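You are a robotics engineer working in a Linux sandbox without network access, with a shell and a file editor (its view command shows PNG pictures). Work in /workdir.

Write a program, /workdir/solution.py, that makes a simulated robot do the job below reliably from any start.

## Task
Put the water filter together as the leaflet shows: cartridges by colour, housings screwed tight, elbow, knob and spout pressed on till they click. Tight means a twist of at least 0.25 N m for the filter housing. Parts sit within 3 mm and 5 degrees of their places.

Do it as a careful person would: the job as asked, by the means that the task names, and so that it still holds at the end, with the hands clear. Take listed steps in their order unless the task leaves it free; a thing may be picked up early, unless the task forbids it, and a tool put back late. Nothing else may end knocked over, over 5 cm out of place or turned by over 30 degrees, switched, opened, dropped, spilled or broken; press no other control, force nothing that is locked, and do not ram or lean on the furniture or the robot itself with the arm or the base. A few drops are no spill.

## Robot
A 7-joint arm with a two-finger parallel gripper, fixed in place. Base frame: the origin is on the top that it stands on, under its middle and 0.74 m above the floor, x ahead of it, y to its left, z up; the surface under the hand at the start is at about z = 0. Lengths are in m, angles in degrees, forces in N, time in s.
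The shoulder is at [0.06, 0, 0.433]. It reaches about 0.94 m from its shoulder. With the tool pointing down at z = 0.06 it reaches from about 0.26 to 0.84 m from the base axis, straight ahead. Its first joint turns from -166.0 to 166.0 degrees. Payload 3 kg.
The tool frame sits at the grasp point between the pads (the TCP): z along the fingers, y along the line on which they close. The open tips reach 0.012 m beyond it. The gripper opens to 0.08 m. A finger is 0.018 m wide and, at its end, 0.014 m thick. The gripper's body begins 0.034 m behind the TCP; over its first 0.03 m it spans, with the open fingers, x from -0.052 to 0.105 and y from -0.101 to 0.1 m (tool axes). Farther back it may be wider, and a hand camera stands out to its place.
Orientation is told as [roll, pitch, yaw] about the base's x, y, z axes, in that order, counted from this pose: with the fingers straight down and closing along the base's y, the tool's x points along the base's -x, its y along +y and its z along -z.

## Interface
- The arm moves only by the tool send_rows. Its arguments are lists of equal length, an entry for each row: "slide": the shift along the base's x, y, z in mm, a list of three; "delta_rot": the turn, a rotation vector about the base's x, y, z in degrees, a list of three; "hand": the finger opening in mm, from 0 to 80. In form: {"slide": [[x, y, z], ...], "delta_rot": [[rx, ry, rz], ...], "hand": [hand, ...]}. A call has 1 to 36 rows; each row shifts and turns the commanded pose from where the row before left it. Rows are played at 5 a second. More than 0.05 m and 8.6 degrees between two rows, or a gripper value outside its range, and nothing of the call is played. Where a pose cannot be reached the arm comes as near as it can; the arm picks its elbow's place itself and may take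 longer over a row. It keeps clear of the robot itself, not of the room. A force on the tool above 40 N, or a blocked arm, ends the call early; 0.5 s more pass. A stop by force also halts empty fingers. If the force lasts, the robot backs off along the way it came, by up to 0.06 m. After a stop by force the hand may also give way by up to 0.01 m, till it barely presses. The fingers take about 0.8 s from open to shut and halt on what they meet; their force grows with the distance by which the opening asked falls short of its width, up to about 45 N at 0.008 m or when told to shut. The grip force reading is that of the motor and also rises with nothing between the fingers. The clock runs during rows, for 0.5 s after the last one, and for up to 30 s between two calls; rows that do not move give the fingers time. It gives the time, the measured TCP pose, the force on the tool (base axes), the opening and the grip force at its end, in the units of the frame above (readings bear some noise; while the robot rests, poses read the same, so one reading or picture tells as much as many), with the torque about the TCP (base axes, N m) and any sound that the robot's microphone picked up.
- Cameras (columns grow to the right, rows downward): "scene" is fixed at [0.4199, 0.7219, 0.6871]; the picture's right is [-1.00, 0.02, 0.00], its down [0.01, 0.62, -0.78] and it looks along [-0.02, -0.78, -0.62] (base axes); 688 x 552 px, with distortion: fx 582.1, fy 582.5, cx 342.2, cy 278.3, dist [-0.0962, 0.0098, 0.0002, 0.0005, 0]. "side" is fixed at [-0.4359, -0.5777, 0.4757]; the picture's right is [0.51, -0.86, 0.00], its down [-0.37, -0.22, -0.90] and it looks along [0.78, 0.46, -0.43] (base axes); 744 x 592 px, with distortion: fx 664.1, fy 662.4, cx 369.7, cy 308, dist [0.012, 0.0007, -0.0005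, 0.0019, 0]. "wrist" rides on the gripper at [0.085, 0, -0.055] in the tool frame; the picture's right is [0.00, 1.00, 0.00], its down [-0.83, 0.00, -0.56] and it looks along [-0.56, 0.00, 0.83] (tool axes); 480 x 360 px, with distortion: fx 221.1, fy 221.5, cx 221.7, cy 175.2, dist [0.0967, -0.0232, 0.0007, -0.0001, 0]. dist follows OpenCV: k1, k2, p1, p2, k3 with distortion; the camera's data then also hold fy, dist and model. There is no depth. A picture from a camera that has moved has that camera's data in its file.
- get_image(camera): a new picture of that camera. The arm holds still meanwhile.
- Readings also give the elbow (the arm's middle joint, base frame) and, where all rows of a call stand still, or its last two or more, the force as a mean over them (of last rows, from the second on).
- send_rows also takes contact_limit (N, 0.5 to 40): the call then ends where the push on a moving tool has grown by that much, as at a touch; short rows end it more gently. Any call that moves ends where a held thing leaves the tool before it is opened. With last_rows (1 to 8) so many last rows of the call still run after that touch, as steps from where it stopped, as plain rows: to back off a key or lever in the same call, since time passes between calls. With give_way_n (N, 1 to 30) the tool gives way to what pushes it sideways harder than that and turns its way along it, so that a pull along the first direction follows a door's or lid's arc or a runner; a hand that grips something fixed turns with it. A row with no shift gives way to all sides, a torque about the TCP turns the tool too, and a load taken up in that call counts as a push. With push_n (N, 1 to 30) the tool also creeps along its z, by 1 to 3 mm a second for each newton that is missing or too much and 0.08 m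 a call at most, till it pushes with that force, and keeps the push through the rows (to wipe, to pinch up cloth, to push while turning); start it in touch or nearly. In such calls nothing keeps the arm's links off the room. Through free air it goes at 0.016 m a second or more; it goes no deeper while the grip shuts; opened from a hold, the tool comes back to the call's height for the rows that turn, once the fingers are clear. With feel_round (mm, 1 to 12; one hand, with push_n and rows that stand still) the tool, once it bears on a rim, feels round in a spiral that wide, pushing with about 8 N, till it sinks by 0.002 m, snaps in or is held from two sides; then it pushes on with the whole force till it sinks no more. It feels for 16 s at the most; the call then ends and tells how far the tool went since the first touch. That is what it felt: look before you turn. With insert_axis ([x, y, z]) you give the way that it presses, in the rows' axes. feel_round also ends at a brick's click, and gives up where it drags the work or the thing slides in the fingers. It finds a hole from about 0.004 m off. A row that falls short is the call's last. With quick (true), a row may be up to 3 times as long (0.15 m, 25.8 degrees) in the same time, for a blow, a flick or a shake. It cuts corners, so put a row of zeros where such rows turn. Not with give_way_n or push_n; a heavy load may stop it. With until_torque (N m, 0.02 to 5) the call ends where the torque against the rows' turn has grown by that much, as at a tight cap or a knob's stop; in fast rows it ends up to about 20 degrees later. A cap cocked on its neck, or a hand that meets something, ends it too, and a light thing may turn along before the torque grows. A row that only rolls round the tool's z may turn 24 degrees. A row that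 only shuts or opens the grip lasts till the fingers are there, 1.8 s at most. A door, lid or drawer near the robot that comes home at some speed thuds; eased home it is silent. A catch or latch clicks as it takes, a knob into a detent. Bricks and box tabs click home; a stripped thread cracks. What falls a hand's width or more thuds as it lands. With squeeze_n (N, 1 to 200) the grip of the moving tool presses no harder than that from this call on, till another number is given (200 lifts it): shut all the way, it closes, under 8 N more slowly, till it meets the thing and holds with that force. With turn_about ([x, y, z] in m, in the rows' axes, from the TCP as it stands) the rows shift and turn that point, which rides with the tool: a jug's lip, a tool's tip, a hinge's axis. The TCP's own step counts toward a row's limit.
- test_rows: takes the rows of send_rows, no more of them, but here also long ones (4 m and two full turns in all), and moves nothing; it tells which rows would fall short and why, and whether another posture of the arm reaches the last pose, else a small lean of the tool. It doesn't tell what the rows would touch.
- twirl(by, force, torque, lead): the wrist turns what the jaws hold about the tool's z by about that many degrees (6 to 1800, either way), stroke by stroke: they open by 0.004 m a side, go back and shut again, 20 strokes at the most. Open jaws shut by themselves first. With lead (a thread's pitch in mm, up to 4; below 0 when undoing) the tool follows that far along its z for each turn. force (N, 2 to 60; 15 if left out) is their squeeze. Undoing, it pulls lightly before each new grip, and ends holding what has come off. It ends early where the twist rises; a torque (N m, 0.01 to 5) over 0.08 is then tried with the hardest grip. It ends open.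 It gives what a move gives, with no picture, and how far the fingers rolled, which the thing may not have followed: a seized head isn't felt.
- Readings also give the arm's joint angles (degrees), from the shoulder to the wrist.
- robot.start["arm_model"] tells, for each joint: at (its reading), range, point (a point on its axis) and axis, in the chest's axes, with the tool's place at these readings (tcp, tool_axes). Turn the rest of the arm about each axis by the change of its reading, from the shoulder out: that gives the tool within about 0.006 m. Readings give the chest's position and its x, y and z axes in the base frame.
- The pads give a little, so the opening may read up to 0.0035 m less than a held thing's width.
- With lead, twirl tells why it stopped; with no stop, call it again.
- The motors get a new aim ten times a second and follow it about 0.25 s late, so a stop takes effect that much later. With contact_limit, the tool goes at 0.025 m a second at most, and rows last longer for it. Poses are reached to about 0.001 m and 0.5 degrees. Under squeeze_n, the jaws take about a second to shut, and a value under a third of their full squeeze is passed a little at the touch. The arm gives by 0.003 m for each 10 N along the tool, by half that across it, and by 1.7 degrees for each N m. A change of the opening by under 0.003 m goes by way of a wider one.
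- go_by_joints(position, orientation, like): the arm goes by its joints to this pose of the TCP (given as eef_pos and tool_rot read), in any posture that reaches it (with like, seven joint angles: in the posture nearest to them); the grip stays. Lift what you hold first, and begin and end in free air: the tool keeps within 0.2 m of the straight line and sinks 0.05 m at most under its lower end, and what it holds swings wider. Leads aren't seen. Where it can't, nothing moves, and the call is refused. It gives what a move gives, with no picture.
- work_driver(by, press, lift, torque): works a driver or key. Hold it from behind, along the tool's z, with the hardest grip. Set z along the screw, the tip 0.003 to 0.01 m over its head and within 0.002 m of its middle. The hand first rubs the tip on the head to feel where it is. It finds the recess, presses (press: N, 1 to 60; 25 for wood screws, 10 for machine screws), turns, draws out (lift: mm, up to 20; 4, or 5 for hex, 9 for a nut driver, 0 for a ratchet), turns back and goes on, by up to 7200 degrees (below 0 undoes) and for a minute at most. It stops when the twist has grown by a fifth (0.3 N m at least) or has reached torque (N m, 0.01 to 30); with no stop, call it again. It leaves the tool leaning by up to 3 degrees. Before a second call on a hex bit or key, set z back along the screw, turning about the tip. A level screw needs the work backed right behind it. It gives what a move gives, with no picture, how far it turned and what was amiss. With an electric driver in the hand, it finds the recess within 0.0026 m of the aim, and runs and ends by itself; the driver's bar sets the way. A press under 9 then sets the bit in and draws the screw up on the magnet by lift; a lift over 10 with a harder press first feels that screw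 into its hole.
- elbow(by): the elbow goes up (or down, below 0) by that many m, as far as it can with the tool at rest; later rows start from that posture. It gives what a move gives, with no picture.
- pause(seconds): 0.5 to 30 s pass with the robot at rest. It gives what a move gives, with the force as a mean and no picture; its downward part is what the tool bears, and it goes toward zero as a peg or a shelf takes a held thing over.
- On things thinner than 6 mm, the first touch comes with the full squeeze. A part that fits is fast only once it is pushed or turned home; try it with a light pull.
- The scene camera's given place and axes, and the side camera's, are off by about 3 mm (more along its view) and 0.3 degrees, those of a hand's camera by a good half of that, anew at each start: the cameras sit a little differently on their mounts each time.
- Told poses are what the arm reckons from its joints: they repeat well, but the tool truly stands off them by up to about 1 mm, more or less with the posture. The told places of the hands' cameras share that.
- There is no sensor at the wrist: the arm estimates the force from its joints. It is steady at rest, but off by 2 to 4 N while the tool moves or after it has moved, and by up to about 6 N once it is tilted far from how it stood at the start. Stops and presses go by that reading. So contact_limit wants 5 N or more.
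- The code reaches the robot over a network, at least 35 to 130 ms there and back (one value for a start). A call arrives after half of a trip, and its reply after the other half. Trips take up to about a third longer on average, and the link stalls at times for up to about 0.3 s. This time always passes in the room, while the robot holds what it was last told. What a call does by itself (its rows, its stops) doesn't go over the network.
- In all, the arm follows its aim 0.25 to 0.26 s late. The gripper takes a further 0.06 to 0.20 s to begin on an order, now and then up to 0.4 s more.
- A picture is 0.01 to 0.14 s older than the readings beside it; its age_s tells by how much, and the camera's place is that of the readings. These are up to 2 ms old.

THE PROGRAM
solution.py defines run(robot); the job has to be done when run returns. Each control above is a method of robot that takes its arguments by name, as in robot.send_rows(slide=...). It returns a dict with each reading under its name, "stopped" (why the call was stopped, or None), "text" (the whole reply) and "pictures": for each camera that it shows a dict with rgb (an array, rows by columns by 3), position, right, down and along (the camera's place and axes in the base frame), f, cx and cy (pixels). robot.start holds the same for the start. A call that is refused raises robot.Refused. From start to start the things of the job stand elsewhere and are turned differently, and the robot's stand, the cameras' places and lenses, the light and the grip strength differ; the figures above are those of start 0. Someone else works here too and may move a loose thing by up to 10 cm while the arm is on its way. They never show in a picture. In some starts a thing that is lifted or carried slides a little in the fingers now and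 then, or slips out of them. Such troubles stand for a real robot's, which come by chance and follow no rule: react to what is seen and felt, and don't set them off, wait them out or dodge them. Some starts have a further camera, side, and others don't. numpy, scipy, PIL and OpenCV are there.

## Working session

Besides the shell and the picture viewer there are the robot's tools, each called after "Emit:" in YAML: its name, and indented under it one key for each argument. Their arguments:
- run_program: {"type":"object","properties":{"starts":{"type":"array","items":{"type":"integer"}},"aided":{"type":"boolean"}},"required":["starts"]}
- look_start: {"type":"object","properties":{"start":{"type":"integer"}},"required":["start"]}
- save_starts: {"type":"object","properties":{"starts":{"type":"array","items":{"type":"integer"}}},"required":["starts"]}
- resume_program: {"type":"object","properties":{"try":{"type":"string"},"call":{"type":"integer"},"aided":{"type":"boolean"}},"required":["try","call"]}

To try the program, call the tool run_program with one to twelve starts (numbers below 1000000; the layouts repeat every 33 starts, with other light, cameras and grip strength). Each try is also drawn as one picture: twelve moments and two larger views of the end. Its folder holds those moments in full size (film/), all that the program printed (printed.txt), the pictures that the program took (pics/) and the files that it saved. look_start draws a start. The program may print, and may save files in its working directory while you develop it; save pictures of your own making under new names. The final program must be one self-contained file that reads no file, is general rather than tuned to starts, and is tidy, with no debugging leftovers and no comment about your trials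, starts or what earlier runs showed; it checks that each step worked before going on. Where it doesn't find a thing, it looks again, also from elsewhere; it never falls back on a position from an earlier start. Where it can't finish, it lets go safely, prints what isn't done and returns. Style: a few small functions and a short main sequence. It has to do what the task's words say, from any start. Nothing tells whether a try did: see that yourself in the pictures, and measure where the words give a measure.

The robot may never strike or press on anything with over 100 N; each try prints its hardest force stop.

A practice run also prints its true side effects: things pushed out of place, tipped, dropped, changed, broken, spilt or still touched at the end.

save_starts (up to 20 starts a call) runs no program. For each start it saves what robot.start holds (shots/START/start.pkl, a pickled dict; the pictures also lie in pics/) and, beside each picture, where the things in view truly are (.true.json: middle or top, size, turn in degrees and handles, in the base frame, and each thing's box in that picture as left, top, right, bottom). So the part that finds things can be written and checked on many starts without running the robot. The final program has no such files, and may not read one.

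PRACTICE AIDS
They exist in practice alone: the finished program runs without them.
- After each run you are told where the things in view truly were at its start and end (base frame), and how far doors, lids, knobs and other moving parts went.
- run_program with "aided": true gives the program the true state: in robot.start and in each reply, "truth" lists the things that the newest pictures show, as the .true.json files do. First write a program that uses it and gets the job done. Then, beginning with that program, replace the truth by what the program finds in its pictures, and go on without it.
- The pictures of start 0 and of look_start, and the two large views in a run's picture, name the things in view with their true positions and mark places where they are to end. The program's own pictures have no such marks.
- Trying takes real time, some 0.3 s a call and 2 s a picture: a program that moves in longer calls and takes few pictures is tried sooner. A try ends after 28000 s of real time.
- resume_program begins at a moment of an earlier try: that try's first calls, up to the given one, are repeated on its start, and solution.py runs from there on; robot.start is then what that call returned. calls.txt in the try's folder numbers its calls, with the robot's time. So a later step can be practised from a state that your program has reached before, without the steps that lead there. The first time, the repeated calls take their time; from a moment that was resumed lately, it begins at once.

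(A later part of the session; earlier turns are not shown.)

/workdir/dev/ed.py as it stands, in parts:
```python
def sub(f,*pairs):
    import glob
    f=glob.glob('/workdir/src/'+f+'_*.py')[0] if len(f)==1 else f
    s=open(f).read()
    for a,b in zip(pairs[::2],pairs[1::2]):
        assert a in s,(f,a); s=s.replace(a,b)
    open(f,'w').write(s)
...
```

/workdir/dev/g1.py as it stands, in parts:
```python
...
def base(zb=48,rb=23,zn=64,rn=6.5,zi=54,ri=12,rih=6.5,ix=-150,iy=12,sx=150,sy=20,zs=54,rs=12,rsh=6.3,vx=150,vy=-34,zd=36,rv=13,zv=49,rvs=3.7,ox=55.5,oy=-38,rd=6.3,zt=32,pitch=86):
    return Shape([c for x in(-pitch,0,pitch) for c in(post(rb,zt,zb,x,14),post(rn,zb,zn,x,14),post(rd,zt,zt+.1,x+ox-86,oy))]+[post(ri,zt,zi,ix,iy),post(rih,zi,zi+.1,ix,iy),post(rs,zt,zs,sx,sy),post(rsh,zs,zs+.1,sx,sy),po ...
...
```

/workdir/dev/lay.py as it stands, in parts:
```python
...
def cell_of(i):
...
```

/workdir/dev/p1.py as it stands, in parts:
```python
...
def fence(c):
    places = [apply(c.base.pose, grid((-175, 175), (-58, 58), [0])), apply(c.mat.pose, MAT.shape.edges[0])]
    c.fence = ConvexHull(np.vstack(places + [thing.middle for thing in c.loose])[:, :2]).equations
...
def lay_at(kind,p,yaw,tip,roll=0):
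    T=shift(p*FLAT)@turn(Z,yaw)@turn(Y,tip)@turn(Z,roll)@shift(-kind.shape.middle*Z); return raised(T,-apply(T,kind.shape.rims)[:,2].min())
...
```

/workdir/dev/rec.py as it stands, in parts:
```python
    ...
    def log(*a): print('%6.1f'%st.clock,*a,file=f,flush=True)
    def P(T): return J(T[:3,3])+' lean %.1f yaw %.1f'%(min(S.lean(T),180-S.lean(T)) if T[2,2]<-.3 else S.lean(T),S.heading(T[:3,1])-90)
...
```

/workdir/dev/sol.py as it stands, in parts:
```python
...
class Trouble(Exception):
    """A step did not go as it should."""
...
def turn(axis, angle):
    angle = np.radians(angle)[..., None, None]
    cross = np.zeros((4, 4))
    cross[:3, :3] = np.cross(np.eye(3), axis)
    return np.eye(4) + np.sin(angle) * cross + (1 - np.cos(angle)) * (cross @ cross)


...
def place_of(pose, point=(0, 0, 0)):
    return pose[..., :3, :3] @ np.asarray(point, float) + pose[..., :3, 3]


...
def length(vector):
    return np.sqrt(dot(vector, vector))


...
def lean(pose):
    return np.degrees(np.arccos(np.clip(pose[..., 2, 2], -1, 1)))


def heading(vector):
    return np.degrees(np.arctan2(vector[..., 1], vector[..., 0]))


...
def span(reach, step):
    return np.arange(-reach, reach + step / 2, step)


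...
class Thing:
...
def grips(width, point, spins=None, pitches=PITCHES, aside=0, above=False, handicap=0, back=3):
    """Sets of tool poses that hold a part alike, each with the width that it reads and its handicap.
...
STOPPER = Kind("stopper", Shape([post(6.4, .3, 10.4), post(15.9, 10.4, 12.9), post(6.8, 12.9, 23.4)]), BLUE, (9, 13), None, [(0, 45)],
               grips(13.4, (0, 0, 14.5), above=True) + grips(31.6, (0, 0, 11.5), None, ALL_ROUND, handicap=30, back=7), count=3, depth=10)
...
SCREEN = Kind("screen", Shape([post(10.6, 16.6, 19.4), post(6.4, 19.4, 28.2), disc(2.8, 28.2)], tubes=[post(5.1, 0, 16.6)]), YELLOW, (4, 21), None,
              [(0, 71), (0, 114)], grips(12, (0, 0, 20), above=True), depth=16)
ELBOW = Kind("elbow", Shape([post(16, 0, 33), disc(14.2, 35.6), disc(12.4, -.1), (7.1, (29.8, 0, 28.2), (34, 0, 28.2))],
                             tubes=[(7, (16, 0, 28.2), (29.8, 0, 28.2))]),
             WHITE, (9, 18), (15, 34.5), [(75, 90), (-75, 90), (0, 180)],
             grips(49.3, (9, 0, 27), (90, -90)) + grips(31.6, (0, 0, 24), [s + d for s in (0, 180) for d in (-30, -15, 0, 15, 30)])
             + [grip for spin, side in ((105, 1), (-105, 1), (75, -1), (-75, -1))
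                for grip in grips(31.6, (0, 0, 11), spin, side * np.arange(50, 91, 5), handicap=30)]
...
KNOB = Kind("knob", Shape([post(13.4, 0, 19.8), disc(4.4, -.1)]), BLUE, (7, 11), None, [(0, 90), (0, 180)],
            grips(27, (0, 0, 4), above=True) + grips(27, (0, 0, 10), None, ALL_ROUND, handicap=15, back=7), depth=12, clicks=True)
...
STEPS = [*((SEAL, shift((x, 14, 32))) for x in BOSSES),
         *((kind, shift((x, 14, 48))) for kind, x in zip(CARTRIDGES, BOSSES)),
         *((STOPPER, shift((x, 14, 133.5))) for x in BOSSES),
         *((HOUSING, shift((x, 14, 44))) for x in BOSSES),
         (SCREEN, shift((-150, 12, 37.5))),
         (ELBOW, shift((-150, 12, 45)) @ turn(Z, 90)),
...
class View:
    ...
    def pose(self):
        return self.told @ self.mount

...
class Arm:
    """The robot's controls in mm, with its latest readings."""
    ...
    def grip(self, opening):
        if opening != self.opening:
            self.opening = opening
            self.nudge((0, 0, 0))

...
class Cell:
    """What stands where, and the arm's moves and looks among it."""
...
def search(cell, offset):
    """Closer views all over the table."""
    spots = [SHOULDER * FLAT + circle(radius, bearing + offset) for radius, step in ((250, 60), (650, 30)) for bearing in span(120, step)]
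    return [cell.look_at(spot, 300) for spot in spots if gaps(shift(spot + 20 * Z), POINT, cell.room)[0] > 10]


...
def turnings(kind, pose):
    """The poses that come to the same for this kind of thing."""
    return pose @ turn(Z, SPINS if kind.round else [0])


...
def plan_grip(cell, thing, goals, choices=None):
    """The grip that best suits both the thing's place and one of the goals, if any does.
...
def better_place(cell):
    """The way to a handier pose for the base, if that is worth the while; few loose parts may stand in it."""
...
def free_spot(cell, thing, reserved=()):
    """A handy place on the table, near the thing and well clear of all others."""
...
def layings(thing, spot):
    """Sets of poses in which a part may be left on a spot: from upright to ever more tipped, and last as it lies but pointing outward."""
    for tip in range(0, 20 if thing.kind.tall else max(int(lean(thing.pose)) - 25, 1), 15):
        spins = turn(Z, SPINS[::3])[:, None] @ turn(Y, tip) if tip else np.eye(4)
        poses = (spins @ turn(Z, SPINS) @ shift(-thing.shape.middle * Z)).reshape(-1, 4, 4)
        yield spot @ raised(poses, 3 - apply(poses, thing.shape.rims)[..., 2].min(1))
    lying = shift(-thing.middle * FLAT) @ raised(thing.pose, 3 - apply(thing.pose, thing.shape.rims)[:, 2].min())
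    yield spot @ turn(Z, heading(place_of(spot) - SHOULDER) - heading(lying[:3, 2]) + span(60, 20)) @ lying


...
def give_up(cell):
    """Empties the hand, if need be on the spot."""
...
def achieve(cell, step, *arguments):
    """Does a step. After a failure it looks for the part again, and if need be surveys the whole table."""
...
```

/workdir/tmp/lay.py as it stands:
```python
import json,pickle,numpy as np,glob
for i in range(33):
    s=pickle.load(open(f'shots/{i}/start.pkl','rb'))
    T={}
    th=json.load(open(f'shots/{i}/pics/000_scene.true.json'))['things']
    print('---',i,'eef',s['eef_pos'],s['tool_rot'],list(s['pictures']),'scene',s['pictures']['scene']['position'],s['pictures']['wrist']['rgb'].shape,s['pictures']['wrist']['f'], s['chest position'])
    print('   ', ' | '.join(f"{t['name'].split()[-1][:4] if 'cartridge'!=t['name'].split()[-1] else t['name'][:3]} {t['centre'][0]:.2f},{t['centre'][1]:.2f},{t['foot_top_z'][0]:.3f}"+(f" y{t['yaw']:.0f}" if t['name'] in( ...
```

```bash
cd /workdir; cat src/c_vision.py src/d_finding.py
```

```text
# ------------------------------------------------------------------ seeing

FINGER_CORNERS = np.array([(x, y, z) for x in (-11, 11) for y, z in ((-1, 13.5), (16, 13.5), (31, -15), (31, -50), (3, -50))])


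class View:
    """A picture of the wrist camera with its geometry."""

    def __init__(self, picture, tool, opening, mount):
        self.told = shift(np.array(picture["position"]) * 1000)
        axes = np.transpose([picture[name] for name in ("right", "down", "along")])
        self.told[:3, :3] = Rotation.from_matrix(axes).as_matrix()
        self.mount, self.tool = mount, tool
        self.focal = np.array([picture["f"], picture.get("fy", picture["f"])])
        self.centre = np.array([picture["cx"], picture["cy"]])
        self.lens = np.array(picture.get("dist", np.zeros(5)))
        self.rgb = cv2.GaussianBlur(picture["rgb"].astype(np.float32), (0, 0), .7)
        tone = np.log(self.rgb + 6)
        self.tone = tone - np.median(tone[tone.sum(2) >= np.median(tone.sum(2))], 0)
        self.open = np.zeros(self.rgb.shape[:2], np.float32)
        self.open[4:-18, 4:-4] = 1
        for side in (1, -1):
            corners = self.project(apply(tool, (FINGER_CORNERS + Y * opening / 2) * (1, side, 1)))
            cv2.fillConvexPoly(self.open, cv2.convexHull(corners.astype(np.int32)), 0)
        self.grain = grain_of(self.tone) * self.open[..., None]

    @property
    def pose(self):
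        return self.told @ self.mount

    def project(self, points):
        local = apply(inverse(self.pose), points)
        flat = np.clip(local[..., :2] / np.maximum(local[..., 2:], 1), -1.5, 1.5)
        k1, k2, p1, p2, k3 = self.lens
        r2 = np.minimum(length(flat)[..., None] ** 2, 2.5)
        return self.centre + self.focal * (flat * (1 + r2 * (k1 + r2 * (k2 + r2 * k3))) + r2 * (p2, p1)
                                           + 2 * flat * (flat @ (p2, p1))[..., None])

    def rays(self, pixels):
        matrix = np.array([[self.focal[0], 0, self.centre[0]], [0, self.focal[1], self.centre[1]], Z])
        flat = cv2.undistortPoints(pixels.reshape(-1, 1, 2), matrix, self.lens).reshape(-1, 2)
        return unit(np.c_[flat, np.ones(len(flat))] @ self.pose[:3, :3].T)

    def sees(self, points, others=()):
        """The pixels of the points, and which of them are in sight."""
        pixels = self.project(points)
        shows = sample(self.open, pixels) > .99
        shows[shows] = ~hidden(np.asarray(points)[shows], place_of(self.pose), others)
        return pixels, shows

    def outline(self, shape, poses, others=(), every=1):
        """For a shape in some poses: its edge points, their pixels and normals, and which show."""
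        local, tangents, shows = shape.outline(apply(inverse(poses), [place_of(self.pose)]), every)
        pixels, clear = self.sees(apply(poses, local), others)
        along = unit(self.project(apply(poses, local + .1 * tangents)) - pixels)
        return local, pixels, along[..., ::-1] * (1, -1), shows & clear


def hidden(points, eyes, things):
    """Whether any of the things stands between each point and its eye."""
    covered, eyes = np.zeros(len(points), bool), np.broadcast_to(eyes, points.shape)
    if things:
        middles, sight = np.array([thing.middle for thing in things]), unit(points - eyes)
        aside = dot(middles, middles)[:, None] - 2 * middles @ eyes.T + dot(eyes, eyes) - (middles @ sight.T - dot(eyes, sight)) ** 2
        for thing, near in zip(things, aside < np.array([[thing.shape.bound ** 2] for thing in things])):
            if near.any():
                back = inverse(thing.pose)
                covered[near] |= thing.shape.hides(apply(back, points[near]), apply(back, eyes[near]))
    return covered


def sample(image, pixels):
    rows = pixels.astype(np.float32).reshape(len(pixels), -1, 2)
    return cv2.remap(image, rows, None, cv2.INTER_LINEAR).reshape(pixels.shape[:-1] + image.shape[2:])


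def grain_of(tone):
    """The direction of the edge at each pixel as a doubled angle, of length near 1 where it is clear."""
    gx, gy = (cv2.Sobel(tone, -1, *order, scale=1 / 8) for order in ((1, 0), (0, 1)))
    xx, yy, xy = dot(gx, gx), dot(gy, gy), dot(gx, gy)
    return np.dstack([xx - yy, 2 * xy]) / (xx + yy + .07 ** 2)[..., None]


def doubled(normals):
    return np.stack([normals[..., 0] ** 2 - normals[..., 1] ** 2, 2 * normals[..., 0] * normals[..., 1]], -1)


def match(shape, poses, views, others=()):
    """How well the shape's edges agree with the pictures in each pose: 0 for chance, 1 for a full match."""
    if len(poses) > 500:
        return np.concatenate([match(shape, some, views, others) for some in np.array_split(poses, len(poses) // 500 + 1)])
    every = 1 + 2 * (len(shape.edges[0]) // 120) if len(poses) > 100 else 1
    agreement, count = np.zeros(len(poses)), 12
    for view in views:
        _, pixels, normals, shows = view.outline(shape, poses, others, every)
        agreement += (dot(sample(view.grain, pixels), doubled(normals)) * shows).sum(-1)
        count += shows.sum(-1)
    return agreement / count


def nearest_edges(view, pixels, normals, reach):
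    """How far along its normal the picture's edge lies from each pixel, and how clear that edge is."""
    steps = span(reach + .75, .25)
    profile = sample(view.rgb, pixels[:, None] + steps[:, None] * normals[:, None])
    slope = length(profile[:, 4:] - profile[:, :-4])
    steps, rows = steps[2:-2], np.arange(len(pixels))
    peaks = (slope[:, 1:-1] > slope[:, :-2]) & (slope[:, 1:-1] >= slope[:, 2:])
    k = (slope[:, 1:-1] * peaks / (1 + (steps[1:-1] / reach) ** 2)).argmax(1) + 1
    before, top, after = slope[rows, k - 1], slope[rows, k], slope[rows, k + 1]
    offsets = steps[k] + np.clip((after - before) / (2 * top - before - after + 1e-6), -1, 1) / 8
    agreement = dot(sample(view.grain, pixels + offsets[:, None] * normals), doubled(normals))
    return offsets, np.maximum(agreement, 0) * peaks.any(1)


def refine(shape, pose, views, spread, axes=None, others=(), mount_spread=None):
    """Fits a pose to the pictures' edges, and with mount_spread the camera's mount as well.

    The spread tells how far the pose may be off along and about the axes, which
    are the base frame's at the shape's middle if none are given.
    """
    axes = shift(place_of(pose, shape.middle)) if axes is None else axes
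    spread = np.r_[spread, np.zeros(6) if mount_spread is None else mount_spread]
    mount, fit = views[0].mount.copy(), np.zeros(12)
    for reach in (4, 3, 2.5, 2, 1.5, 1.5):
        trials = (fit + np.vstack([np.zeros(12), np.eye(12) * .01])) * spread
        poses = axes @ twist(trials[:, :6]) @ inverse(axes) @ pose
        rows = [np.zeros((0, 14))]
        for view in views:
            local, pixels, normals, shows = view.outline(shape, poses[0], others)
            if shows.any():
                seen = view.pose @ inverse(view.told @ mount @ twist(trials[:, 6:])) @ poses
                slopes = dot(view.project(apply(seen[1:], local)) - pixels, normals).T / .01
                rows.append(np.c_[(slopes[shows], *nearest_edges(view, pixels[shows], normals[shows], reach))])
        slopes, offsets, clarity = np.split(np.vstack(rows), [12, 13], 1)
        step = np.zeros(12)
        for scale in (reach / 2, reach / 3, reach / 4):
            weighted = slopes.T * (clarity / (1 + ((offsets - slopes @ step[:, None]) / scale) ** 2)).T
            step = np.linalg.solve(weighted @ slopes + np.eye(12), weighted @ offsets[:, 0] - fit)
        fit += step
        views[0].mount[:] = mount @ twist((fit * spread)[6:])
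    return axes @ twist((fit * spread)[:6]) @ inverse(axes) @ pose


# ----------------------------------------------------------------- finding

def facing(views, point, others=(), count=4):
    """The nearest of the views that have the point in sight."""
    seeing = [view for view in views if view.sees([point], others)[1][0]]
    return sorted(seeing, key=lambda view: length(place_of(view.pose) - point))[:count]


def off_colour(tone, colour):
    miss = tone - colour
    shade = miss @ np.full((3, 1), 1 / 3)
    return length(np.where((colour == BLACK) & (shade > 0), .7, .3) * shade + (miss - shade) / (.45 + length(colour - np.mean(colour))))


def hue_of(colour):
    return unit(np.subtract(colour, np.mean(colour) * (colour not in (WHITE, BLACK))))


def mean_seen(measure, points, views, others, unseen=0):
    """For each row of points, the mean of a measure of their tone in the views that show them."""
    total, count = unseen / 10, .1
    for view in views:
        pixels, shows = view.sees(points, others)
        total += (measure(sample(view.tone, pixels)) * shows).sum(-1)
        count += shows.sum(-1)
    return total / count


def likeness(kind, poses, views, others=()):
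    """The match of the edges, less what the colour is off and less stray edges close by."""
    score = match(kind.shape, poses, views, others)
    if kind.halo:
        score -= .7 * match(kind.halo, poses, views, others)
    if kind.colour:
        points = apply(poses, circle(kind.patch[0], range(0, 360, 60)) + kind.patch[1] * Z)
        score -= mean_seen(lambda tone: np.clip(off_colour(tone, kind.colour) - .3, 0, .5), points, views, others, .3)
    if kind.blot:
        colour, _, spot = kind.blot
        score += mean_seen(lambda tone: np.clip(tone @ hue_of(colour), 0, .25) - .1, apply(poses, [spot]), views, others)
    return score


def ring_cue(radius):
    offsets = grid(*[span(2 * round(radius / 2) + 4, 2)] * 2)
    weights = np.exp(-((length(offsets) - radius) / 1.8) ** 2)
    kernel = (doubled(unit(offsets)) * weights[:, None] / weights.sum()).reshape(round(len(offsets) ** .5), -1, 2)

    def cue(tone, shows):
        grain = grain_of(tone) * shows[..., None]
        return sum(cv2.filter2D(grain[..., k], -1, kernel[..., k].T) for k in (0, 1))
    return cue


def blob_cue(colour, radius):
    def cue(tone, shows):
        tint = tone @ hue_of(colour)
        ground = cv2.morphologyEx(np.where(shows, tint, 9), cv2.MORPH_OPEN, np.ones((radius + 7, radius + 7)))
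        return cv2.GaussianBlur(np.maximum(tint - ground, 0) * shows, (0, 0), 1 + radius / 6)
    return cue


def sites(cue, views, region, level, count, others=()):
    """The places of a flat region (middle, reach) where the cue is strongest at that level above it."""
    middle, reach = region
    axis = span(reach, 8)
    points = (grid(axis, axis, [level]) + middle).reshape(len(axis), -1, 3)
    total, seen = np.zeros((2, 4 * len(axis), 4 * len(axis)))
    for view in views:
        pixels, shows = view.sees(points, others)
        weights = shows * np.maximum(1 - length(points - place_of(view.pose)) / 900, 0)
        for window in ndimage.find_objects(np.ceil(weights).astype(int)):
            fine = tuple(slice(4 * part.start, 4 * part.stop) for part in window)
            fine_pixels, fine_weights = (cv2.resize(image[window], None, fx=4, fy=4) for image in (pixels, weights))
            total[fine] += cue(sample(view.tone, fine_pixels), fine_weights > 0) * fine_weights
            seen[fine] += fine_weights
    strength = total / (seen + .25)
    peaks = (strength == ndimage.maximum_filter(strength, 13)) & (strength > .03)
    places = np.c_[points[0, 0, :2] + 2 * np.argwhere(peaks) - 3, np.full(peaks.sum(), middle[2])]
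    strength = strength[peaks] * (gaps(shift(places + 20 * Z), POINT, others)[:, 0] > 5)
    return places[[k for k in np.argsort(-strength)[:count] if strength[k] > .25 * strength.max()]]


def climb(kind, poses, views, spread, others=()):
    """The thing that fits the pictures best near any of these poses."""
    dice = np.random.default_rng(0)
    for scale in (1, .6, .35, 0):
        best = poses[np.argsort(-likeness(kind, poses, views))[:10]]
        axes = shift(place_of(best, kind.shape.middle * Z))
        steps = twist(dice.normal(0, scale, (20 * len(best), 6)) * spread).reshape(20, -1, 4, 4)
        poses = np.concatenate([best, *(axes @ steps @ inverse(axes) @ best)])
    pose = refine(kind.shape, best[likeness(kind, best, views, others).argmax()], views, spread, others=others)
    return Thing(kind, pose, likeness(kind, pose[None], views, others)[0])


def best_of(things):
    return max(things, key=lambda thing: thing.likeness, default=None)


def rests(kind, tumbles, spot):
    """The poses in which a part may stand or lie on the table or the mat, with that spot of it near the origin."""
    poses = np.concatenate([turn(Z, SPINS if tip or not kind.round else [0]) @ turn(Y, tip) @ turn(Z, roll) for roll, tip in tumbles])
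    poses = poses @ shift(-np.array(spot))
    poses = raised(poses, -apply(poses, kind.shape.rims)[..., 2].min(1))
    offsets = span(4 * round(kind.shape.bound / 28), 4)
    return (shift(grid(offsets, offsets, kind.floors))[:, None] @ poses).reshape(-1, 4, 4)


def settle(kind, poses, views, others=()):
    """As climb, for a part that most likely rests squarely but may lean on something."""
    square = climb(kind, poses, views, (2.5, 2.5, 0, 0, 0, 5), others)
    if square.likeness > .15:
        leaning = climb(kind, square.pose[None], views, (2, 2, 3, 10, 10, 5), others)
        if leaning.likeness > square.likeness + (.06 if length(leaning.pose[:3, 2] - square.pose[:3, 2]) > .15 else .15):
            return leaning
    return square


def sightings(kind, views, region, others, fallen=False):
    """Things of this kind that the views may show in the region."""
    searches = []
    if kind.ring:
        radius, height = kind.ring
        searches += [(ring_cue(radius), floor + height, rests(kind, [UPRIGHT], Z)) for floor in kind.floors[:3 if fallen else 1]]
    if kind.tumbles and (fallen or not kind.tall):
        colour, radius, spot = kind.blot or (kind.colour, min(kind.patch[0] + 7, 21), kind.patch[1] * Z)
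        searches += [(blob_cue(colour, radius), 20, rests(kind, [UPRIGHT, *kind.tumbles], spot))]
    leads = []
    for cue, level, poses in searches:
        for site in sites(cue, views, region, level, 16, others):
            if seeing := facing(views, site + 25 * Z, others):
                scores = likeness(kind, shift(site) @ poses, seeing[:3])
                leads.append((scores.max(), shift(site) @ poses[np.argsort(-scores)[:60]], seeing))
    leads = sorted(leads, key=lambda lead: -lead[0])[:kind.count + 3]
    return [settle(kind, poses, seeing, others) for _, poses, seeing in leads]


def turned_about(kind, places, offsets, views):
    """A large thing that has one of the offsets at one of the places."""
    poses = (turn(Z, np.arange(0, 360, 3))[:, None] @ shift(-np.array(offsets))).reshape(-1, 4, 4)
    return best_of(climb(kind, shift(place) @ poses, seeing, (2, 2, 0, 0, 0, 1))
                   for place in places if (seeing := facing(views, place)))


def landmarks(views):
    """Points in space that one view and the next both show."""
    sift, found, points = cv2.SIFT_create(contrastThreshold=.02), [], []
    for view in views:
        keys, looks = sift.detectAndCompute(view.rgb.mean(2).astype(np.uint8), view.open.astype(np.uint8))
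        if keys:
            found.append((place_of(view.pose), view.rays(np.array([key.pt for key in keys])), looks))
    for (eye, rays, looks), (next_eye, next_rays, next_looks) in zip(found, found[1:]):
        for pair in cv2.BFMatcher(crossCheck=True).match(looks, next_looks):
            ray, next_ray = rays[pair.queryIdx], next_rays[pair.trainIdx]
            normal = np.cross(ray, next_ray)
            way = np.cross(next_eye - eye, next_ray) @ normal / (normal @ normal + 1e-9)
            if way > 0 and abs(unit(normal) @ (next_eye - eye)) < 3:
                points.append(eye + way * ray)
    return np.reshape(points, (-1, 3))


def find_leaflet(views):
    """The plane, leaning back by 30 degrees, that holds most of the landmarks above the table."""
    points = landmarks(views)
    points = points[(points[:, 2] > 20) & (points[:, 2] < 300)]
    if len(points) < 20:
        return None
    frames = turn(Z, np.arange(360)) @ turn(Y, 30)
    local = apply(inverse(frames), points)
    counts = np.array([(np.abs(depths[::5, None] - depths) < 4).sum(1) for depths in local[..., 0]])
    frame, anchor = np.unravel_index(counts.argmax(), counts.shape)
    members = np.abs(local[frame, :, 0] - local[frame, 5 * anchor, 0]) < 4
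    middle = place_of(frames[frame], np.median(local[frame, members], 0))
    foot = middle - frames[frame, :3, 2] * middle[2] / frames[frame, 2, 2]
    return climb(LEAFLET, shift(foot) @ frames[frame] @ shift(np.outer(span(90, 2), Y)), views, (1.5, 1.5, 0, 0, 0, .5))


def find_wall(views, mat, others):
    """The wall rises behind the table's far edge, which runs along the mat."""
    poses = mat.pose @ shift(np.outer(np.arange(300, 700, 2), Y))
    scores = match(WALL.shape, poses, views, others)
    return Thing(WALL, poses[np.argmax(scores > .5 * scores.max())], scores.max())


def find_spout(views, mat, others):
    poses = mat.pose @ shift(SPOUT_HOLDER) @ turn(Z, np.arange(0, 360, 2)) @ turn(Y, 2)
    seeing = [view for view in views if view.sees(apply(poses[0], [(0, 0, 40), (0, 0, 150)]))[1].any()]
    return [climb(SPOUT, poses, seeing, (1, 1, .5, .7, .7, 2), others)] if seeing else []
```

```bash
cd /workdir/dev; cat rec.py mk.py p1.py sum.sh lay.py ed.py; cat x2.py
```

```text
"""dev wrapper: logs calls and saves views"""
import sys,pickle,time,traceback,types,os,copy
import numpy as np
def load(src):
    m=types.ModuleType('sol'); sys.modules['sol']=m; exec(compile(src,'sol.py','exec'),m.__dict__); return m
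def J(v,f='%.1f'): return ' '.join(f%x for x in np.ravel(v))
def wrap(S,robot):
    f=open('log.txt','w'); st=types.SimpleNamespace(n=0,truth=robot.start.get('truth'),t0=time.time(),clock=0,calls=0,cell=None,troubles=0,most=14,limit=5400)
    def log(*a): print('%6.1f'%st.clock,*a,file=f,flush=True)
    def P(T): return J(T[:3,3])+' lean %.1f yaw %.1f'%(min(S.lean(T),180-S.lean(T)) if T[2,2]<-.3 else S.lean(T),S.heading(T[:3,1])-90)
    S.log=log; S.P=P
    class R:
        Refused=robot.Refused; start=robot.start
        def __getattr__(s,name):
            def call(**kw):
                st.calls+=1
                if time.time()-st.t0>st.limit: raise RuntimeError('dev time')
                try: r=getattr(robot,name)(**kw)
                except robot.Refused as e: log('REFUSED',name,str(e)[:200],'from',J(st.cell.arm.joints,'%.0f'),'to',J(kw.get('like',[]),'%.0f')); raise
                if r.get('truth'): st.truth=r['truth']
                if name=='get_image':
                    st.n+=1; a=st.cell.arm
                    pickle.dump(dict(r['pictures']['wrist'],tool=a.tool,width=a.width,mount=a.mount.copy(),truth=r.get('truth')),open(f'w_{st.n:03d}.pkl','wb')); log(f'#{st.calls} view',st.n)
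                elif name=='test_rows':
                    if 'every row' not in r['text']: log('TEST',r['text'][:200].replace('\n','|'))
                else:
                    st.clock=r['clock']
                    ex=[l.replace('the commanded pose is now the measured one','').replace('the force on the tool','F')[:150] for l in r['text'].split('\n') if l.split(':')[0] not in('clock','eef_pos','tool_rot','contact_force','ft_torque','gripper_width','finger_force','joint angles','elbow','chest position','chest axes') and not l.startswith(('joints allow','stops so far','mean force'))]
                    what=J(np.sum(kw['slide'],0))+' n%d'%len(kw['slide']) if name=='send_rows' else 'dq %.0f'%np.abs(np.array(r['joint angles'])-kw['like']).max() if name=='go_by_joints' else str(kw)
                    log(f'#{st.calls}',name[:4],what,'| p',J(np.array(r['eef_pos'])*1000),'r',J(r['tool_rot'],'%.0f'),'F',J(r['contact_force'],'%.0f'),'w %.1f'%(r['gripper_width']*1000),*ex)
                return r
            return call
    init=S.Cell.__init__
    def init2(s,r): init(s,r); st.cell=s
    S.Cell.__init__=init2
    ti=S.Trouble.__init__
    def ti2(s,*a):
        log('TROUBLE',*a); Exception.__init__(s,*a); st.troubles+=1
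        if st.troubles>st.most: raise RuntimeError('dev stop')
    S.Trouble.__init__=ti2
    def state(name):
        c=st.cell; d=lambda t:t and (t.kind.name,t.pose.copy(),t.likeness)
        pickle.dump(dict(room=[d(t) for t in c.room],base=d(c.base),mat=d(c.mat),held=d(c.held),loose=[d(t) for t in c.loose],fitted=[d(t) for t in c.fitted],mount=c.arm.mount.copy(),joints=c.arm.joints,calls=st.calls,n=st.n),open(name+'.pkl','wb'))
    def show(x):
        if isinstance(x,S.Thing): return f'<{x.kind.name} {P(x.pose)} L{x.likeness:.2f}>'
        if isinstance(x,S.Kind): return x.name
        if isinstance(x,np.ndarray): return P(x) if x.shape==(4,4) else J(x) if x.size<8 else ''
        if isinstance(x,(float,np.floating)): return '%.2f'%x
        if isinstance(x,(bool,int,str,np.bool_)): return str(x)
        if isinstance(x,tuple): return ' '.join(map(show,x))
        return ''
    def trace(name,after=None):
        if not hasattr(S,name): return
        fn=getattr(S,name)
        def g(*a,**k):
            t=time.process_time(); r=fn(*a,**k); log('>>',name,*map(show,a),'->',show(r),'(%.0fs)'%(time.process_time()-t))
            if after: after()
            return r
        setattr(S,name,g)
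    def parts():
        for t in st.cell.loose: log('     ',show(t))
    trace('refit_held',lambda:log('   held',J(S.difference(np.eye(4),st.cell.held.pose)[:3]),'lean',P(st.cell.arm.tool@st.cell.held.pose))); trace('refit_base',lambda:log('   base',P(st.cell.base.pose))); trace('find_parts',parts); trace('find_base'); trace('find_leaflet'); trace('find_wall'); trace('turned_about'); trace('calibrate',lambda:log('mount',J(S.difference(np.eye(4),st.cell.arm.mount),'%.2f')))
    trace('survey',lambda:state('survey_%d'%st.calls))
    for n in('plan_grip','plan_seat','refit','seated_error','better_place','move_base','tighten','pick','set_in','scrutinise','is_seated','lower','coax_seal','make_room','find_again','set_down','back_off','reposition','free_spot','follow_base','press','choose'): trace(n)
    trace('fit',lambda:(state('fit_%02d'%len(st.cell.fitted)),log('   TRUE',*[t['name'][-9:]+' '+J(np.array(t['centre'])*1000,'%.0f') for t in st.truth or () if np.hypot(*(np.array(t['centre'])*1000-st.cell.base.pose[:3,3])[:2])<170])))
    st.state=state; st.log=log
    return R(),st
"""builds /workdir/solution.py: mk.py [dev BODYFILE | final]"""
import sys,glob
src=''.join(open(f).read() for f in sorted(glob.glob('/workdir/src/?_*.py')))
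if sys.argv[1]=='final': open('/workdir/solution.py','w').write(src)
else:
    body=open(sys.argv[2]).read() if len(sys.argv)>2 else 'S.run(R)'
    open('/workdir/solution.py','w').write(open('/workdir/dev/rec.py').read()+f'''
SRC={src!r}
def run(robot):
    S=load(SRC); R,st=wrap(S,robot)
    try: exec({body!r},dict(S.__dict__,S=S,R=R,st=st,robot=robot,pickle=pickle))
    except Exception as e: st.log(traceback.format_exc()); print('crash',repr(e)[:100])
    st.log('real time %.0f cpu %.0f'%(time.time()-st.t0,time.process_time()))
''')
from lay import *
import time,sol
def fence(c):
    places = [apply(c.base.pose, grid((-175, 175), (-58, 58), [0])), apply(c.mat.pose, MAT.shape.edges[0])]
    c.fence = ConvexHull(np.vstack(places + [thing.middle for thing in c.loose])[:, :2]).equations
def land(kind,pose):
    tips=[0]+[t for _,t in kind.tumbles]+[135]*(kind is STOPPER); tip=min(tips,key=lambda t:abs(t-lean(pose))-(8 if t==45 else 0))
    roll=[r for r,t in [(0,0),(0,135),*kind.tumbles] if t==tip][0]
    return lay_at(kind,place_of(pose,kind.shape.middle),heading(pose[:3,2]) if tip else heading(pose[:3,0]),tip,roll)
def lay_at(kind,p,yaw,tip,roll=0):
    T=shift(p*FLAT)@turn(Z,yaw)@turn(Y,tip)@turn(Z,roll)@shift(-kind.shape.middle*Z); return raised(T,-apply(T,kind.shape.rims)[:,2].min())
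def plan_all(c,only=None):
    fence(c); out=[]; t0=time.process_time()
    def pick(cell,thing,plan,views):
        if not plan: raise Trouble('NOGRIP '+thing.kind.name)
        a=180-lean(thing.pose@plan[0]); c.t=thing; c.g=plan[0]; c.w=plan[1]; c.held=thing
        if a>35: out.append('%s@%.0f'%(thing.kind.name[:3],a))
    def set_down(cell,goals):
        c.held=None; t=c.t; k=cheapest(c,goals@c.g,c.w+8,c.things(t),t.kind.depth+12,t.shape.balls,inverse(c.g))[1]
        out.append('moved %s %.0f lean %.0f'%(t.kind.name,length((t.pose-goals[k])[:3,3]),lean(goals[k]))); t.pose=land(t.kind,goals[k]); return t
    sol.pick=pick; sol.set_down=set_down; sol.locate=lambda c,t:[]
    way=better_place(c) if "TIP" not in os.environ else None
    if way is not None:
        out.append(str(P6(inverse(c.base.pose)@way[-1])[[0,1,5]].round())+' lift %.0f %.0fs'%(way[0,2,3],time.process_time()-t0))
        try:
            for t in in_the_way(c,way): reposition(c,t,[],[Thing(BASE,raised(p,-p[2,3])) for p in way])
            pick(c,c.base,plan_grip(c,c.base,way[-1:],[grip for grip in BASE.grips if gaps(grip[0], HAND_BALLS, [Thing(BASE, np.eye(4))]).min() > 2]),[]); c.held=None; out.append('base pitch %.0f'%(180-lean(c.g)))
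        except Trouble as e: out.append(str(e))
        c.base.pose=way[-1]
    out.append('r%.0f'%length(apply(c.base.pose,[(x,14,0) for x in BOSSES])[:,:2]-SHOULDER[:2]).min())
    for kind,seat in STEPS:
        T=[t for t in c.loose if t.kind is kind]
        if T:
            t=T[0] if 'K' in os.environ else choose(c,kind,seat,turnings(kind,raised(c.base.pose@seat,kind.drop)))
            if 'TIP' in os.environ and kind.name in os.environ['K']:
                tip=int(os.environ['TIP']); t.pose=lay_at(kind,t.middle,np.random.rand()*360,tip,75*(kind is ELBOW and tip==90))
            try:
                if "K" not in os.environ or kind.name in os.environ["K"]: fetch(c,t,[],turnings(kind,raised(c.base.pose@seat,kind.drop)))
            except Trouble as e: out.append(str(e))
            c.loose.remove(t); c.held=None
        if kind is SEAL and 'K' not in os.environ:
            n=sum(effort(c.base.pose@seat@shift(19*Z)@turn(Z,a+np.add.outer([0,180],span(20,20)).ravel())@DOWN,64,c.things())[0].min()>=100 for a in range(0,180,15))
            if n: out.append('cx%d'%n)
        c.fitted.append(Thing(kind,seat))
        if kind is HOUSING and 'K' not in os.environ:
            e=effort(c.base.pose@raised(seat,107)@turn(Z,SPINS)@DOWN,63,c.things())[0]
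            if (e>=100).any(): out.append('tw %.0f/%d'%(e.min(),(e>=100).sum()))
    return ' | '.join(out)+' (%.0fs)'%(time.process_time()-t0)
if __name__=='__main__':
    for a in sys.argv[1:]: print(a,plan_all(cell_of(int(a)) if a.isdigit() else state(a)),flush=True)
for r in /workdir/runs/$1*; do echo "== $(basename $r) fitted $(ls $r | grep -c fit_) $(grep -o 'real time.*' $r/log.txt)"; grep -E "TROUBLE|Error|>> (reposition|coax)|left the|slip|thud|crack|pop" $r/log.txt | cut -c1-130; done
from vd import *
def pose_of(t,zoff=None):
    return shift(np.array(t['centre'])*1000*(1,1,0))@turn(Z,t['yaw'])
def layout(i):
    T=truth(i); g=lambda n:[t for t in T if n in t['name']]
    seals=np.array([t['centre'] for t in g('seal')])*1000; sp=g('spout')
    yaw=g('seal')[0]['yaw']
    if len(seals)<3: return None
    mid=seals.mean(0)*(1,1,0)
    mats=[shift(mid)@turn(Z,yaw+a) for a in (0,180,90,-90)]
    P=np.array((sp or g('screen'))[0]['centre'])*1000
    mat=min(mats,key=lambda m:length((place_of(m,(91,105,0))-P)[:2])+10*np.abs(apply(inverse(m),seals)[:,0]).max())
    return mat,T
if __name__=='__main__':
    D={}
    for i in range(33):
        r=layout(i)
        if not r: print(i,'no'); continue
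        mat,T=r
        for t in T: D.setdefault(t['name'].split()[-1],[]).append(np.r_[apply(inverse(mat),[np.array(t['centre'])*1000])[0,:2],(t['yaw']-heading(mat[:3,0])+180)%360-180])
        D.setdefault('robot',[]).append(np.r_[place_of(inverse(mat))[:2],-heading(mat[:3,0])])
    for k,v in D.items(): print(k,len(v),np.min(v,0).round(),np.max(v,0).round())
    for run in ['017_start1']+['018_start%d'%s for s in (0,3,9,14,20,26)]:
        c=state(run); print(run,[P6(inverse(c.mat.pose)@t.pose)[[0,1,5]].round() for t in c.room[2:]+[c.base]])
def cell_of(i):
    mat,T=layout(i); c=Cell.__new__(Cell); c.balked=[]; c.fitted=[]; c.held=c.focus=None; c.loose=[]
    c.mat=Thing(MAT,mat); c.arm=type('A',(),dict(width=80))()
    for t in T:
        n=t['name']; p=np.array(t['centre'])*1000; foot=t['foot_top_z'][0]*1000
        if 'base' in n: c.base=Thing(BASE,pose_of(t)); continue
        kind=[k for k in PARTS if k.name.split()[0] in n and ('seal' in n)==(k is SEAL) and ('stopper' in n)==(k is STOPPER)][0]
        if kind is SPOUT: pose=mat@shift(SPOUT_HOLDER)@turn(Z,180)
        elif t['tilt']>60:
            R=rests(kind,kind.tumbles[:1],kind.shape.middle); R=R[(np.abs(place_of(R,kind.shape.middle)[:,:2])<.1).all(1)&(R[:,2,3]<R[:,2,3].min()+1)]
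            pose=shift(p*(1,1,0))@turn(Z,t['yaw'])@R[0]; pose=raised(pose,8*(MAT.shape.distance(apply(inverse(mat),[p*(1,1,0)+4*Z]))[0]<0))
        else:
            pose=shift(p*(1,1,0)+Z*(16 if kind is SEAL else 8*(foot>4)))@turn(Z,t['yaw']+90)@shift(-9*X*(kind is ELBOW))
        c.loose.append(Thing(kind,pose))
    pts=np.vstack([apply(inverse(mat),apply(c.base.pose,grid((-175,0,175),(-58,58),[0])))]+[apply(inverse(mat),[t.middle])+(0,25,0) for t in c.loose])
    y=max(190,pts[np.abs(pts[:,0]+230)<230,1].max()+15)
    c.room=[Thing(STAND,np.eye(4)),Thing(COLUMN,np.eye(4)),Thing(LEAFLET,mat@shift((-230,y,0))@turn(Z,88)@turn(Y,30)),Thing(WALL,mat@shift((0,max(405,y+190),0)))]
    return c
def why(c,tools,opening,things,rise=12,load=np.zeros((0,4)),held=np.eye(4)):
    come,leave=way_in(tools),way_out(tools,rise)
    f=gaps(come,finger_balls(opening),things).min((1,2)); h=gaps(np.concatenate([come,leave],1),HAND_BALLS,things).min((1,2))
    l=gaps(leave[:,2:]@held[...,None,:,:],load,things).min((1,2),initial=99)
    s,j=postures(np.stack([come[:,-1],leave[:,-1],tools],1)); a=arm_crowding(np.nan_to_num(j),things).max(1)
    return np.c_[f>.3,h>3,l>2,s<100,a<100]
def topmap(c,extra=(),size=400,mid=(250,0),half=620):
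    im=np.full((size,size,3),255,np.uint8); px=lambda p:np.stack([size/2-(p[...,1]-mid[1])/half*size/2,size/2-(p[...,0]-mid[0])/half*size/2],-1).astype(np.int32)
    for t in [*c.things(),*extra]:
        col=(255,0,0) if t in extra else (0,0,0) if t.kind not in PARTS else (0,0,255) if not t.kind.tall else (0,150,0)
        for lo,hi in t.shape.boxes:
            cv2.polylines(im,[px(apply(t.pose,[(lo[0],lo[1],0),(hi[0],lo[1],0),(hi[0],hi[1],0),(lo[0],hi[1],0)]))],True,col)
        for b in t.shape.balls:
            if t.kind is not COLUMN: cv2.circle(im,tuple(px(place_of(t.pose,b[:3])).tolist()),int(b[3]/half*size/2),col)
    cv2.circle(im,tuple(px(SHOULDER).tolist()),int(300/half*size/2),(200,200,200))
    return im
def sub(f,*pairs):
    import glob
    f=glob.glob('/workdir/src/'+f+'_*.py')[0] if len(f)==1 else f
    s=open(f).read()
    for a,b in zip(pairs[::2],pairs[1::2]):
        assert a in s,(f,a); s=s.replace(a,b)
    open(f,'w').write(s)
def between(f,a,b,new):
    import glob
    f=glob.glob('/workdir/src/'+f+'_*.py')[0]; s=open(f).read(); i=s.index(a); j=s.index(b,i+1) if b else len(s)
    open(f,'w').write(s[:i]+new+s[j:])
S.STEPS[:]=S.STEPS[:3]+S.STEPS[12:]
S.run(R)
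```

```bash
cd /workdir/dev; export OMP_NUM_THREADS=1
cat > q29.py <<'E'
from p1 import *
for a in sys.argv[1:]:
    c=cell_of(int(a)); fence(c)
    w=better_place(c)
    if w is not None: c.base.pose=w[-1]
    for idx in (3,9):
        kind,seat=STEPS[idx]
        t=[t for t in c.loose if t.kind is kind][0]
        c.fitted=[Thing(k,s) for k,s in STEPS[:idx]]
        keep=c.loose; c.loose=[x for x in c.loose if x.kind not in [k for k,_ in STEPS[:idx]]]
        spot=free_spot(c,t); out=[]
        for d in range(0,360,60):
            t.pose=lay_at(kind,place_of(spot),heading(place_of(spot)-SHOULDER)+d,90)
            out.append('%d:%s'%(d,'Y' if plan_grip(c,t,turnings(kind,c.base.pose@seat)) else '-'))
        print(a,kind.name,'r%.0f'%length((place_of(spot)-SHOULDER)[:2]),*out,flush=True); c.loose=keep
E
(timeout 200 python3 q29.py 1 24 5 7 > /tmp/a.txt 2>&1 &) ; timeout 200 python3 q29.py 10 13 17 20 ; cat /tmp/a.txt
```

```text
10 white cartridge r420 0:- 60:- 120:- 180:- 240:Y 300:Y
10 housing r471 0:Y 60:Y 120:Y 180:- 240:Y 300:Y
13 white cartridge r437 0:Y 60:Y 120:Y 180:- 240:Y 300:Y
13 housing r539 0:Y 60:Y 120:Y 180:Y 240:Y 300:Y
17 white cartridge r335 0:Y 60:- 120:- 180:- 240:- 300:Y
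17 housing r471 0:Y 60:Y 120:Y 180:- 240:Y 300:Y
20 white cartridge r474 0:Y 60:Y 120:Y 180:- 240:- 300:Y
20 housing r490 0:Y 60:Y 120:Y 180:Y 240:- 300:-
1 white cartridge r589 0:- 60:- 120:- 180:Y 240:Y 300:-
1 housing r456 0:Y 60:Y 120:Y 180:Y 240:Y 300:Y
24 white cartridge r350 0:- 60:Y 120:- 180:- 240:Y 300:Y
24 housing r500 0:Y 60:Y 120:Y 180:Y 240:Y 300:Y
5 white cartridge r540 0:Y 60:Y 120:- 180:Y 240:Y 300:Y
5 housing r464 0:Y 60:Y 120:- 180:- 240:Y 300:Y
7 white cartridge r482 0:- 60:- 120:- 180:Y 240:- 300:Y
```

```bash
cd /workdir/dev; python3 - <<'E'
from ed import *
sub('i' if False else 'j','''from upright to ever more tipped, and last as it lies but pointing outward."""''','''from upright to ever more tipped, and last as it lies but turned."""''',
'''turn(Z, heading(place_of(spot) - SHOULDER) - heading(lying[:3, 2]) + span(60, 20)) @ lying''','''turn(Z, span(20, 20) - 80) @ lying''')
sub('b','''grips(12, (0, 0, 20), above=True), depth=16)''','''grips(12, (0, 0, 20), above=True) + grips(20.8, (0, 0, 18), None, ALL_ROUND, handicap=30, back=7), depth=16)''')
E
export OMP_NUM_THREADS=1
(K="white cartridge" TIP=90 timeout 200 python3 p1.py 1 24 17 10 > /tmp/a.txt 2>&1 &); K="screen" TIP=114 timeout 100 python3 p1.py 1 24 5 9;  K="screen" TIP=71 timeout 100 python3 p1.py 1 24 5 9; sleep 5; cat /tmp/a.txt
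grep -h -i -B3 "left the\|leaves the\|slipped" ../runs/02[2-5]*/log.txt | grep -v TROUBLE | grep -i "left the\|slipped\|>> pick" | cut -c1-220 | head -30
```

```text
1 r363 | moved screen 323 lean 75 (2s)
24 r357 | NOGRIP screen (2s)
5 r317 | moved screen 39 lean 45 | moved screen 3 lean 45 | moved screen 3 lean 45 | moved screen 3 lean 45 | moved screen 3 lean 45 | moved screen 3 lean 45 | the screen can't be turned the right way up (9s)
9 r191 | moved screen 100 lean 60 (2s)
1 r363 (0s)
24 r357 | NOGRIP screen (2s)
5 r317 | moved screen 16 lean 71 (2s)
9 r191 (0s)
1 r363 | moved white cartridge 58 lean 90 | moved white cartridge 74 lean 90 | moved white cartridge 74 lean 90 | moved white cartridge 74 lean 90 | moved white cartridge 74 lean 90 | moved white cartridge 74 lean 90 | the white cartridge can't be turned the right way up (3s)
24 r357 | moved white cartridge 278 lean 90 | moved white cartridge 62 lean 90 (1s)
17 r322 | moved white cartridge 134 lean 90 | moved white cartridge 62 lean 90 | moved white cartridge 74 lean 90 | moved white cartridge 62 lean 90 | moved white cartridge 74 lean 90 | moved white cartridge 62 lean 90 | the white cartridge can't be turned the right way up (4s)
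10 r264 (0s)
1323.2 #773 go_b dq 2 | p 100.2 402.5 122.8 r 0 50 73 F 0 -2 -1 w 0.0 heard: thud stopped: the held thing left the tool; 
 656.7 >> pick  <stopper 94.4 435.9 0.1 lean 0.1 yaw -1.7 L0.69> 0.0 0.3 27.6 lean 5.0 yaw 90.0 13.40 84.3 25.5 0.9 141.8 -2.2 17.7 -1.0  ->  (0s)
 657.9 #444 go_b dq 23 | p 93.9 441.7 109.8 r -0 5 88 F -1 -1 -0 w 0.0 stopped: the held thing left the tool; 
 295.9 #182 send 0.0 0.0 0.0 n1 | p 275.0 -77.0 67.6 r -1 30 -120 F -1 1 -17 w 12.9 stopped in row 1: the held thing left the tool; 
 297.6 #183 go_b dq 21 | p 338.5 -124.1 116.4 r 14 33 -114 F -2 2 1 w 0.0 stopped: the held thing left the tool; 
1785.2 >> pick  <elbow -128.1 -293.5 -0.1 lean 0.1 yaw -117.9 L0.61> 1.3 0.8 26.6 lean 30.0 yaw 30.0 31.60 -108.9 28.4 -5.3 136.8 -15.8 43.0 -13.0  ->  (0s)
1786.0 #1043 send 0.0 0.0 0.0 n1 | p -126.4 -329.6 99.7 r 0 30 -88 F -2 2 1 w 0.0 stopped in row 1: the held thing left the tool; 
 777.9 #513 send 0.4 0.3 71.1 n6 | p 195.4 736.3 193.4 r 1 -0 32 F -1 -2 1 w 0.0 stopped in row 6: the held thing left the tool; 
 550.0 >> pick  <stopper 116.9 405.7 -1.3 lean 1.9 yaw 55.1 L0.60> -0.1 0.2 27.6 lean 5.0 yaw -60.0 13.40 92.4 23.3 -7.8 151.1 1.1 5.7 89.0  ->  (1s)
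 554.9 #369 go_b dq 23 | p 164.5 492.6 232.6 r 1 2 94 F 1 1 -0 w 0.0 heard: thud stopped: the held thing left the tool; 
 820.4 #496 send -1.1 5.8 70.1 n6 | p 539.3 369.6 155.7 r 0 5 98 F 1 -0 -0 w 0.0 stopped in row 6: the held thing left the tool; 
1048.0 >> pick  <stopper 408.6 -332.0 -0.2 lean 0.1 yaw 0.8 L0.66> 0.3 -1.5 29.8 lean 30.0 yaw -80.0 13.40 -62.5 41.7 12.3 109.7 6.5 56.2 23.0  ->  (0s)
1049.2 #661 go_b dq 36 | p 414.8 -368.5 102.3 r 0 30 -79 F 1 -2 -1 w 0.0 stopped: the held thing left the tool; 
 910.6 >> pick  <stopper 439.7 119.6 7.7 lean 0.1 yaw -7.9 L0.64> -0.4 -1.0 29.2 lean 20.0 yaw 70.0 13.40 -31.6 29.8 31.5 161.5 -12.0 -15.9 -55.0  ->  (1s)
 916.9 #558 go_b dq 23 | p 234.4 323.9 247.8 r 4 -9 174 F 0 -0 -2 w 0.0 heard: thud stopped: the held thing left the tool; 
```

```bash
cd /workdir/dev; cat > x3.py <<'E'
import os,re
seed=int(abs(robot.start['eef_pos'][0])*1e4+abs(robot.start['eef_pos'][1])*1e4)
m=re.search(r'start(\d+)',os.getcwd()); st.log('cwd',os.getcwd())
dice=np.random.default_rng(seed)
group=(int(m.group(1)) if m else seed)%2
S.STEPS[:]=S.STEPS[3:9] if group else S.STEPS[12:]
st.most=30; st.limit=2700
todo={}
pick0,lower0,hop0,fit0,peg0=S.pick,S.lower,S.Arm.hop,S.fit,S.is_peg
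def drop(cell):
    todo.clear(); st.log('DROP',cell.held.kind.name,S.P(cell.arm.tool))
    o=cell.arm.width+12
    cell.arm.grip(o); cell.arm.grip(0); raise S.Trouble('dropped on purpose')
done=set()
def fit(cell,kind,seat):
    n=len(cell.fitted)
    if n not in done and kind in (STOPPER,SCREEN,ELBOW,KNOB):
        done.add(n); todo['mode']=dice.choice(['pick','hop','hop','hop','seat'])
    return fit0(cell,kind,seat)
def pick(cell,*a):
    pick0(cell,*a)
    if cell.held and todo.get('mode')=='pick': drop(cell)
def hop(arm,goal):
    hop0(arm,goal)
    if st.cell.held and todo.get('mode')=='hop': drop(st.cell)
def lower(cell,*a):
    if todo.get('mode')=='seat': drop(cell)
    return lower0(cell,*a)
def peg(cell,thing,width):
    r=peg0(cell,thing,width)
    if thing.kind is STOPPER and width<14:
        cell.arm.grip(12)
        T=[t for t in st.truth or () if 'stopper' in t['name']]
        t=min(T,key=lambda t:length(np.array(t['centre'])*1000-thing.middle),default=None)
        st.log('PEG',r,'light width %.2f'%cell.arm.width,'tool lean %.0f'%(180-lean(cell.arm.tool)),'lean %.0f'%lean(thing.pose),'true tilt',t and t['tilt'])
    return r
S.pick,S.lower,S.Arm.hop,S.fit,S.is_peg=pick,lower,hop,fit,peg
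cell=S.Cell(R)
S.achieve(cell,S.make_room)
for kind,seat in list(S.STEPS):
    try: S.achieve(cell,S.fit,kind,seat)
    except S.Trouble as e:
        st.log('GAVE UP',kind.name); print('gave up',kind.name); S.give_up(cell); cell.fitted.append(S.Thing(kind,seat))
        if cell.focus in cell.loose: cell.loose.remove(cell.focus)
        cell.focus=None
E
sed -i "s/'press','choose')/'press','choose','points_right')/" rec.py
python3 mk.py dev x3.py
```

```text
(no output)
```

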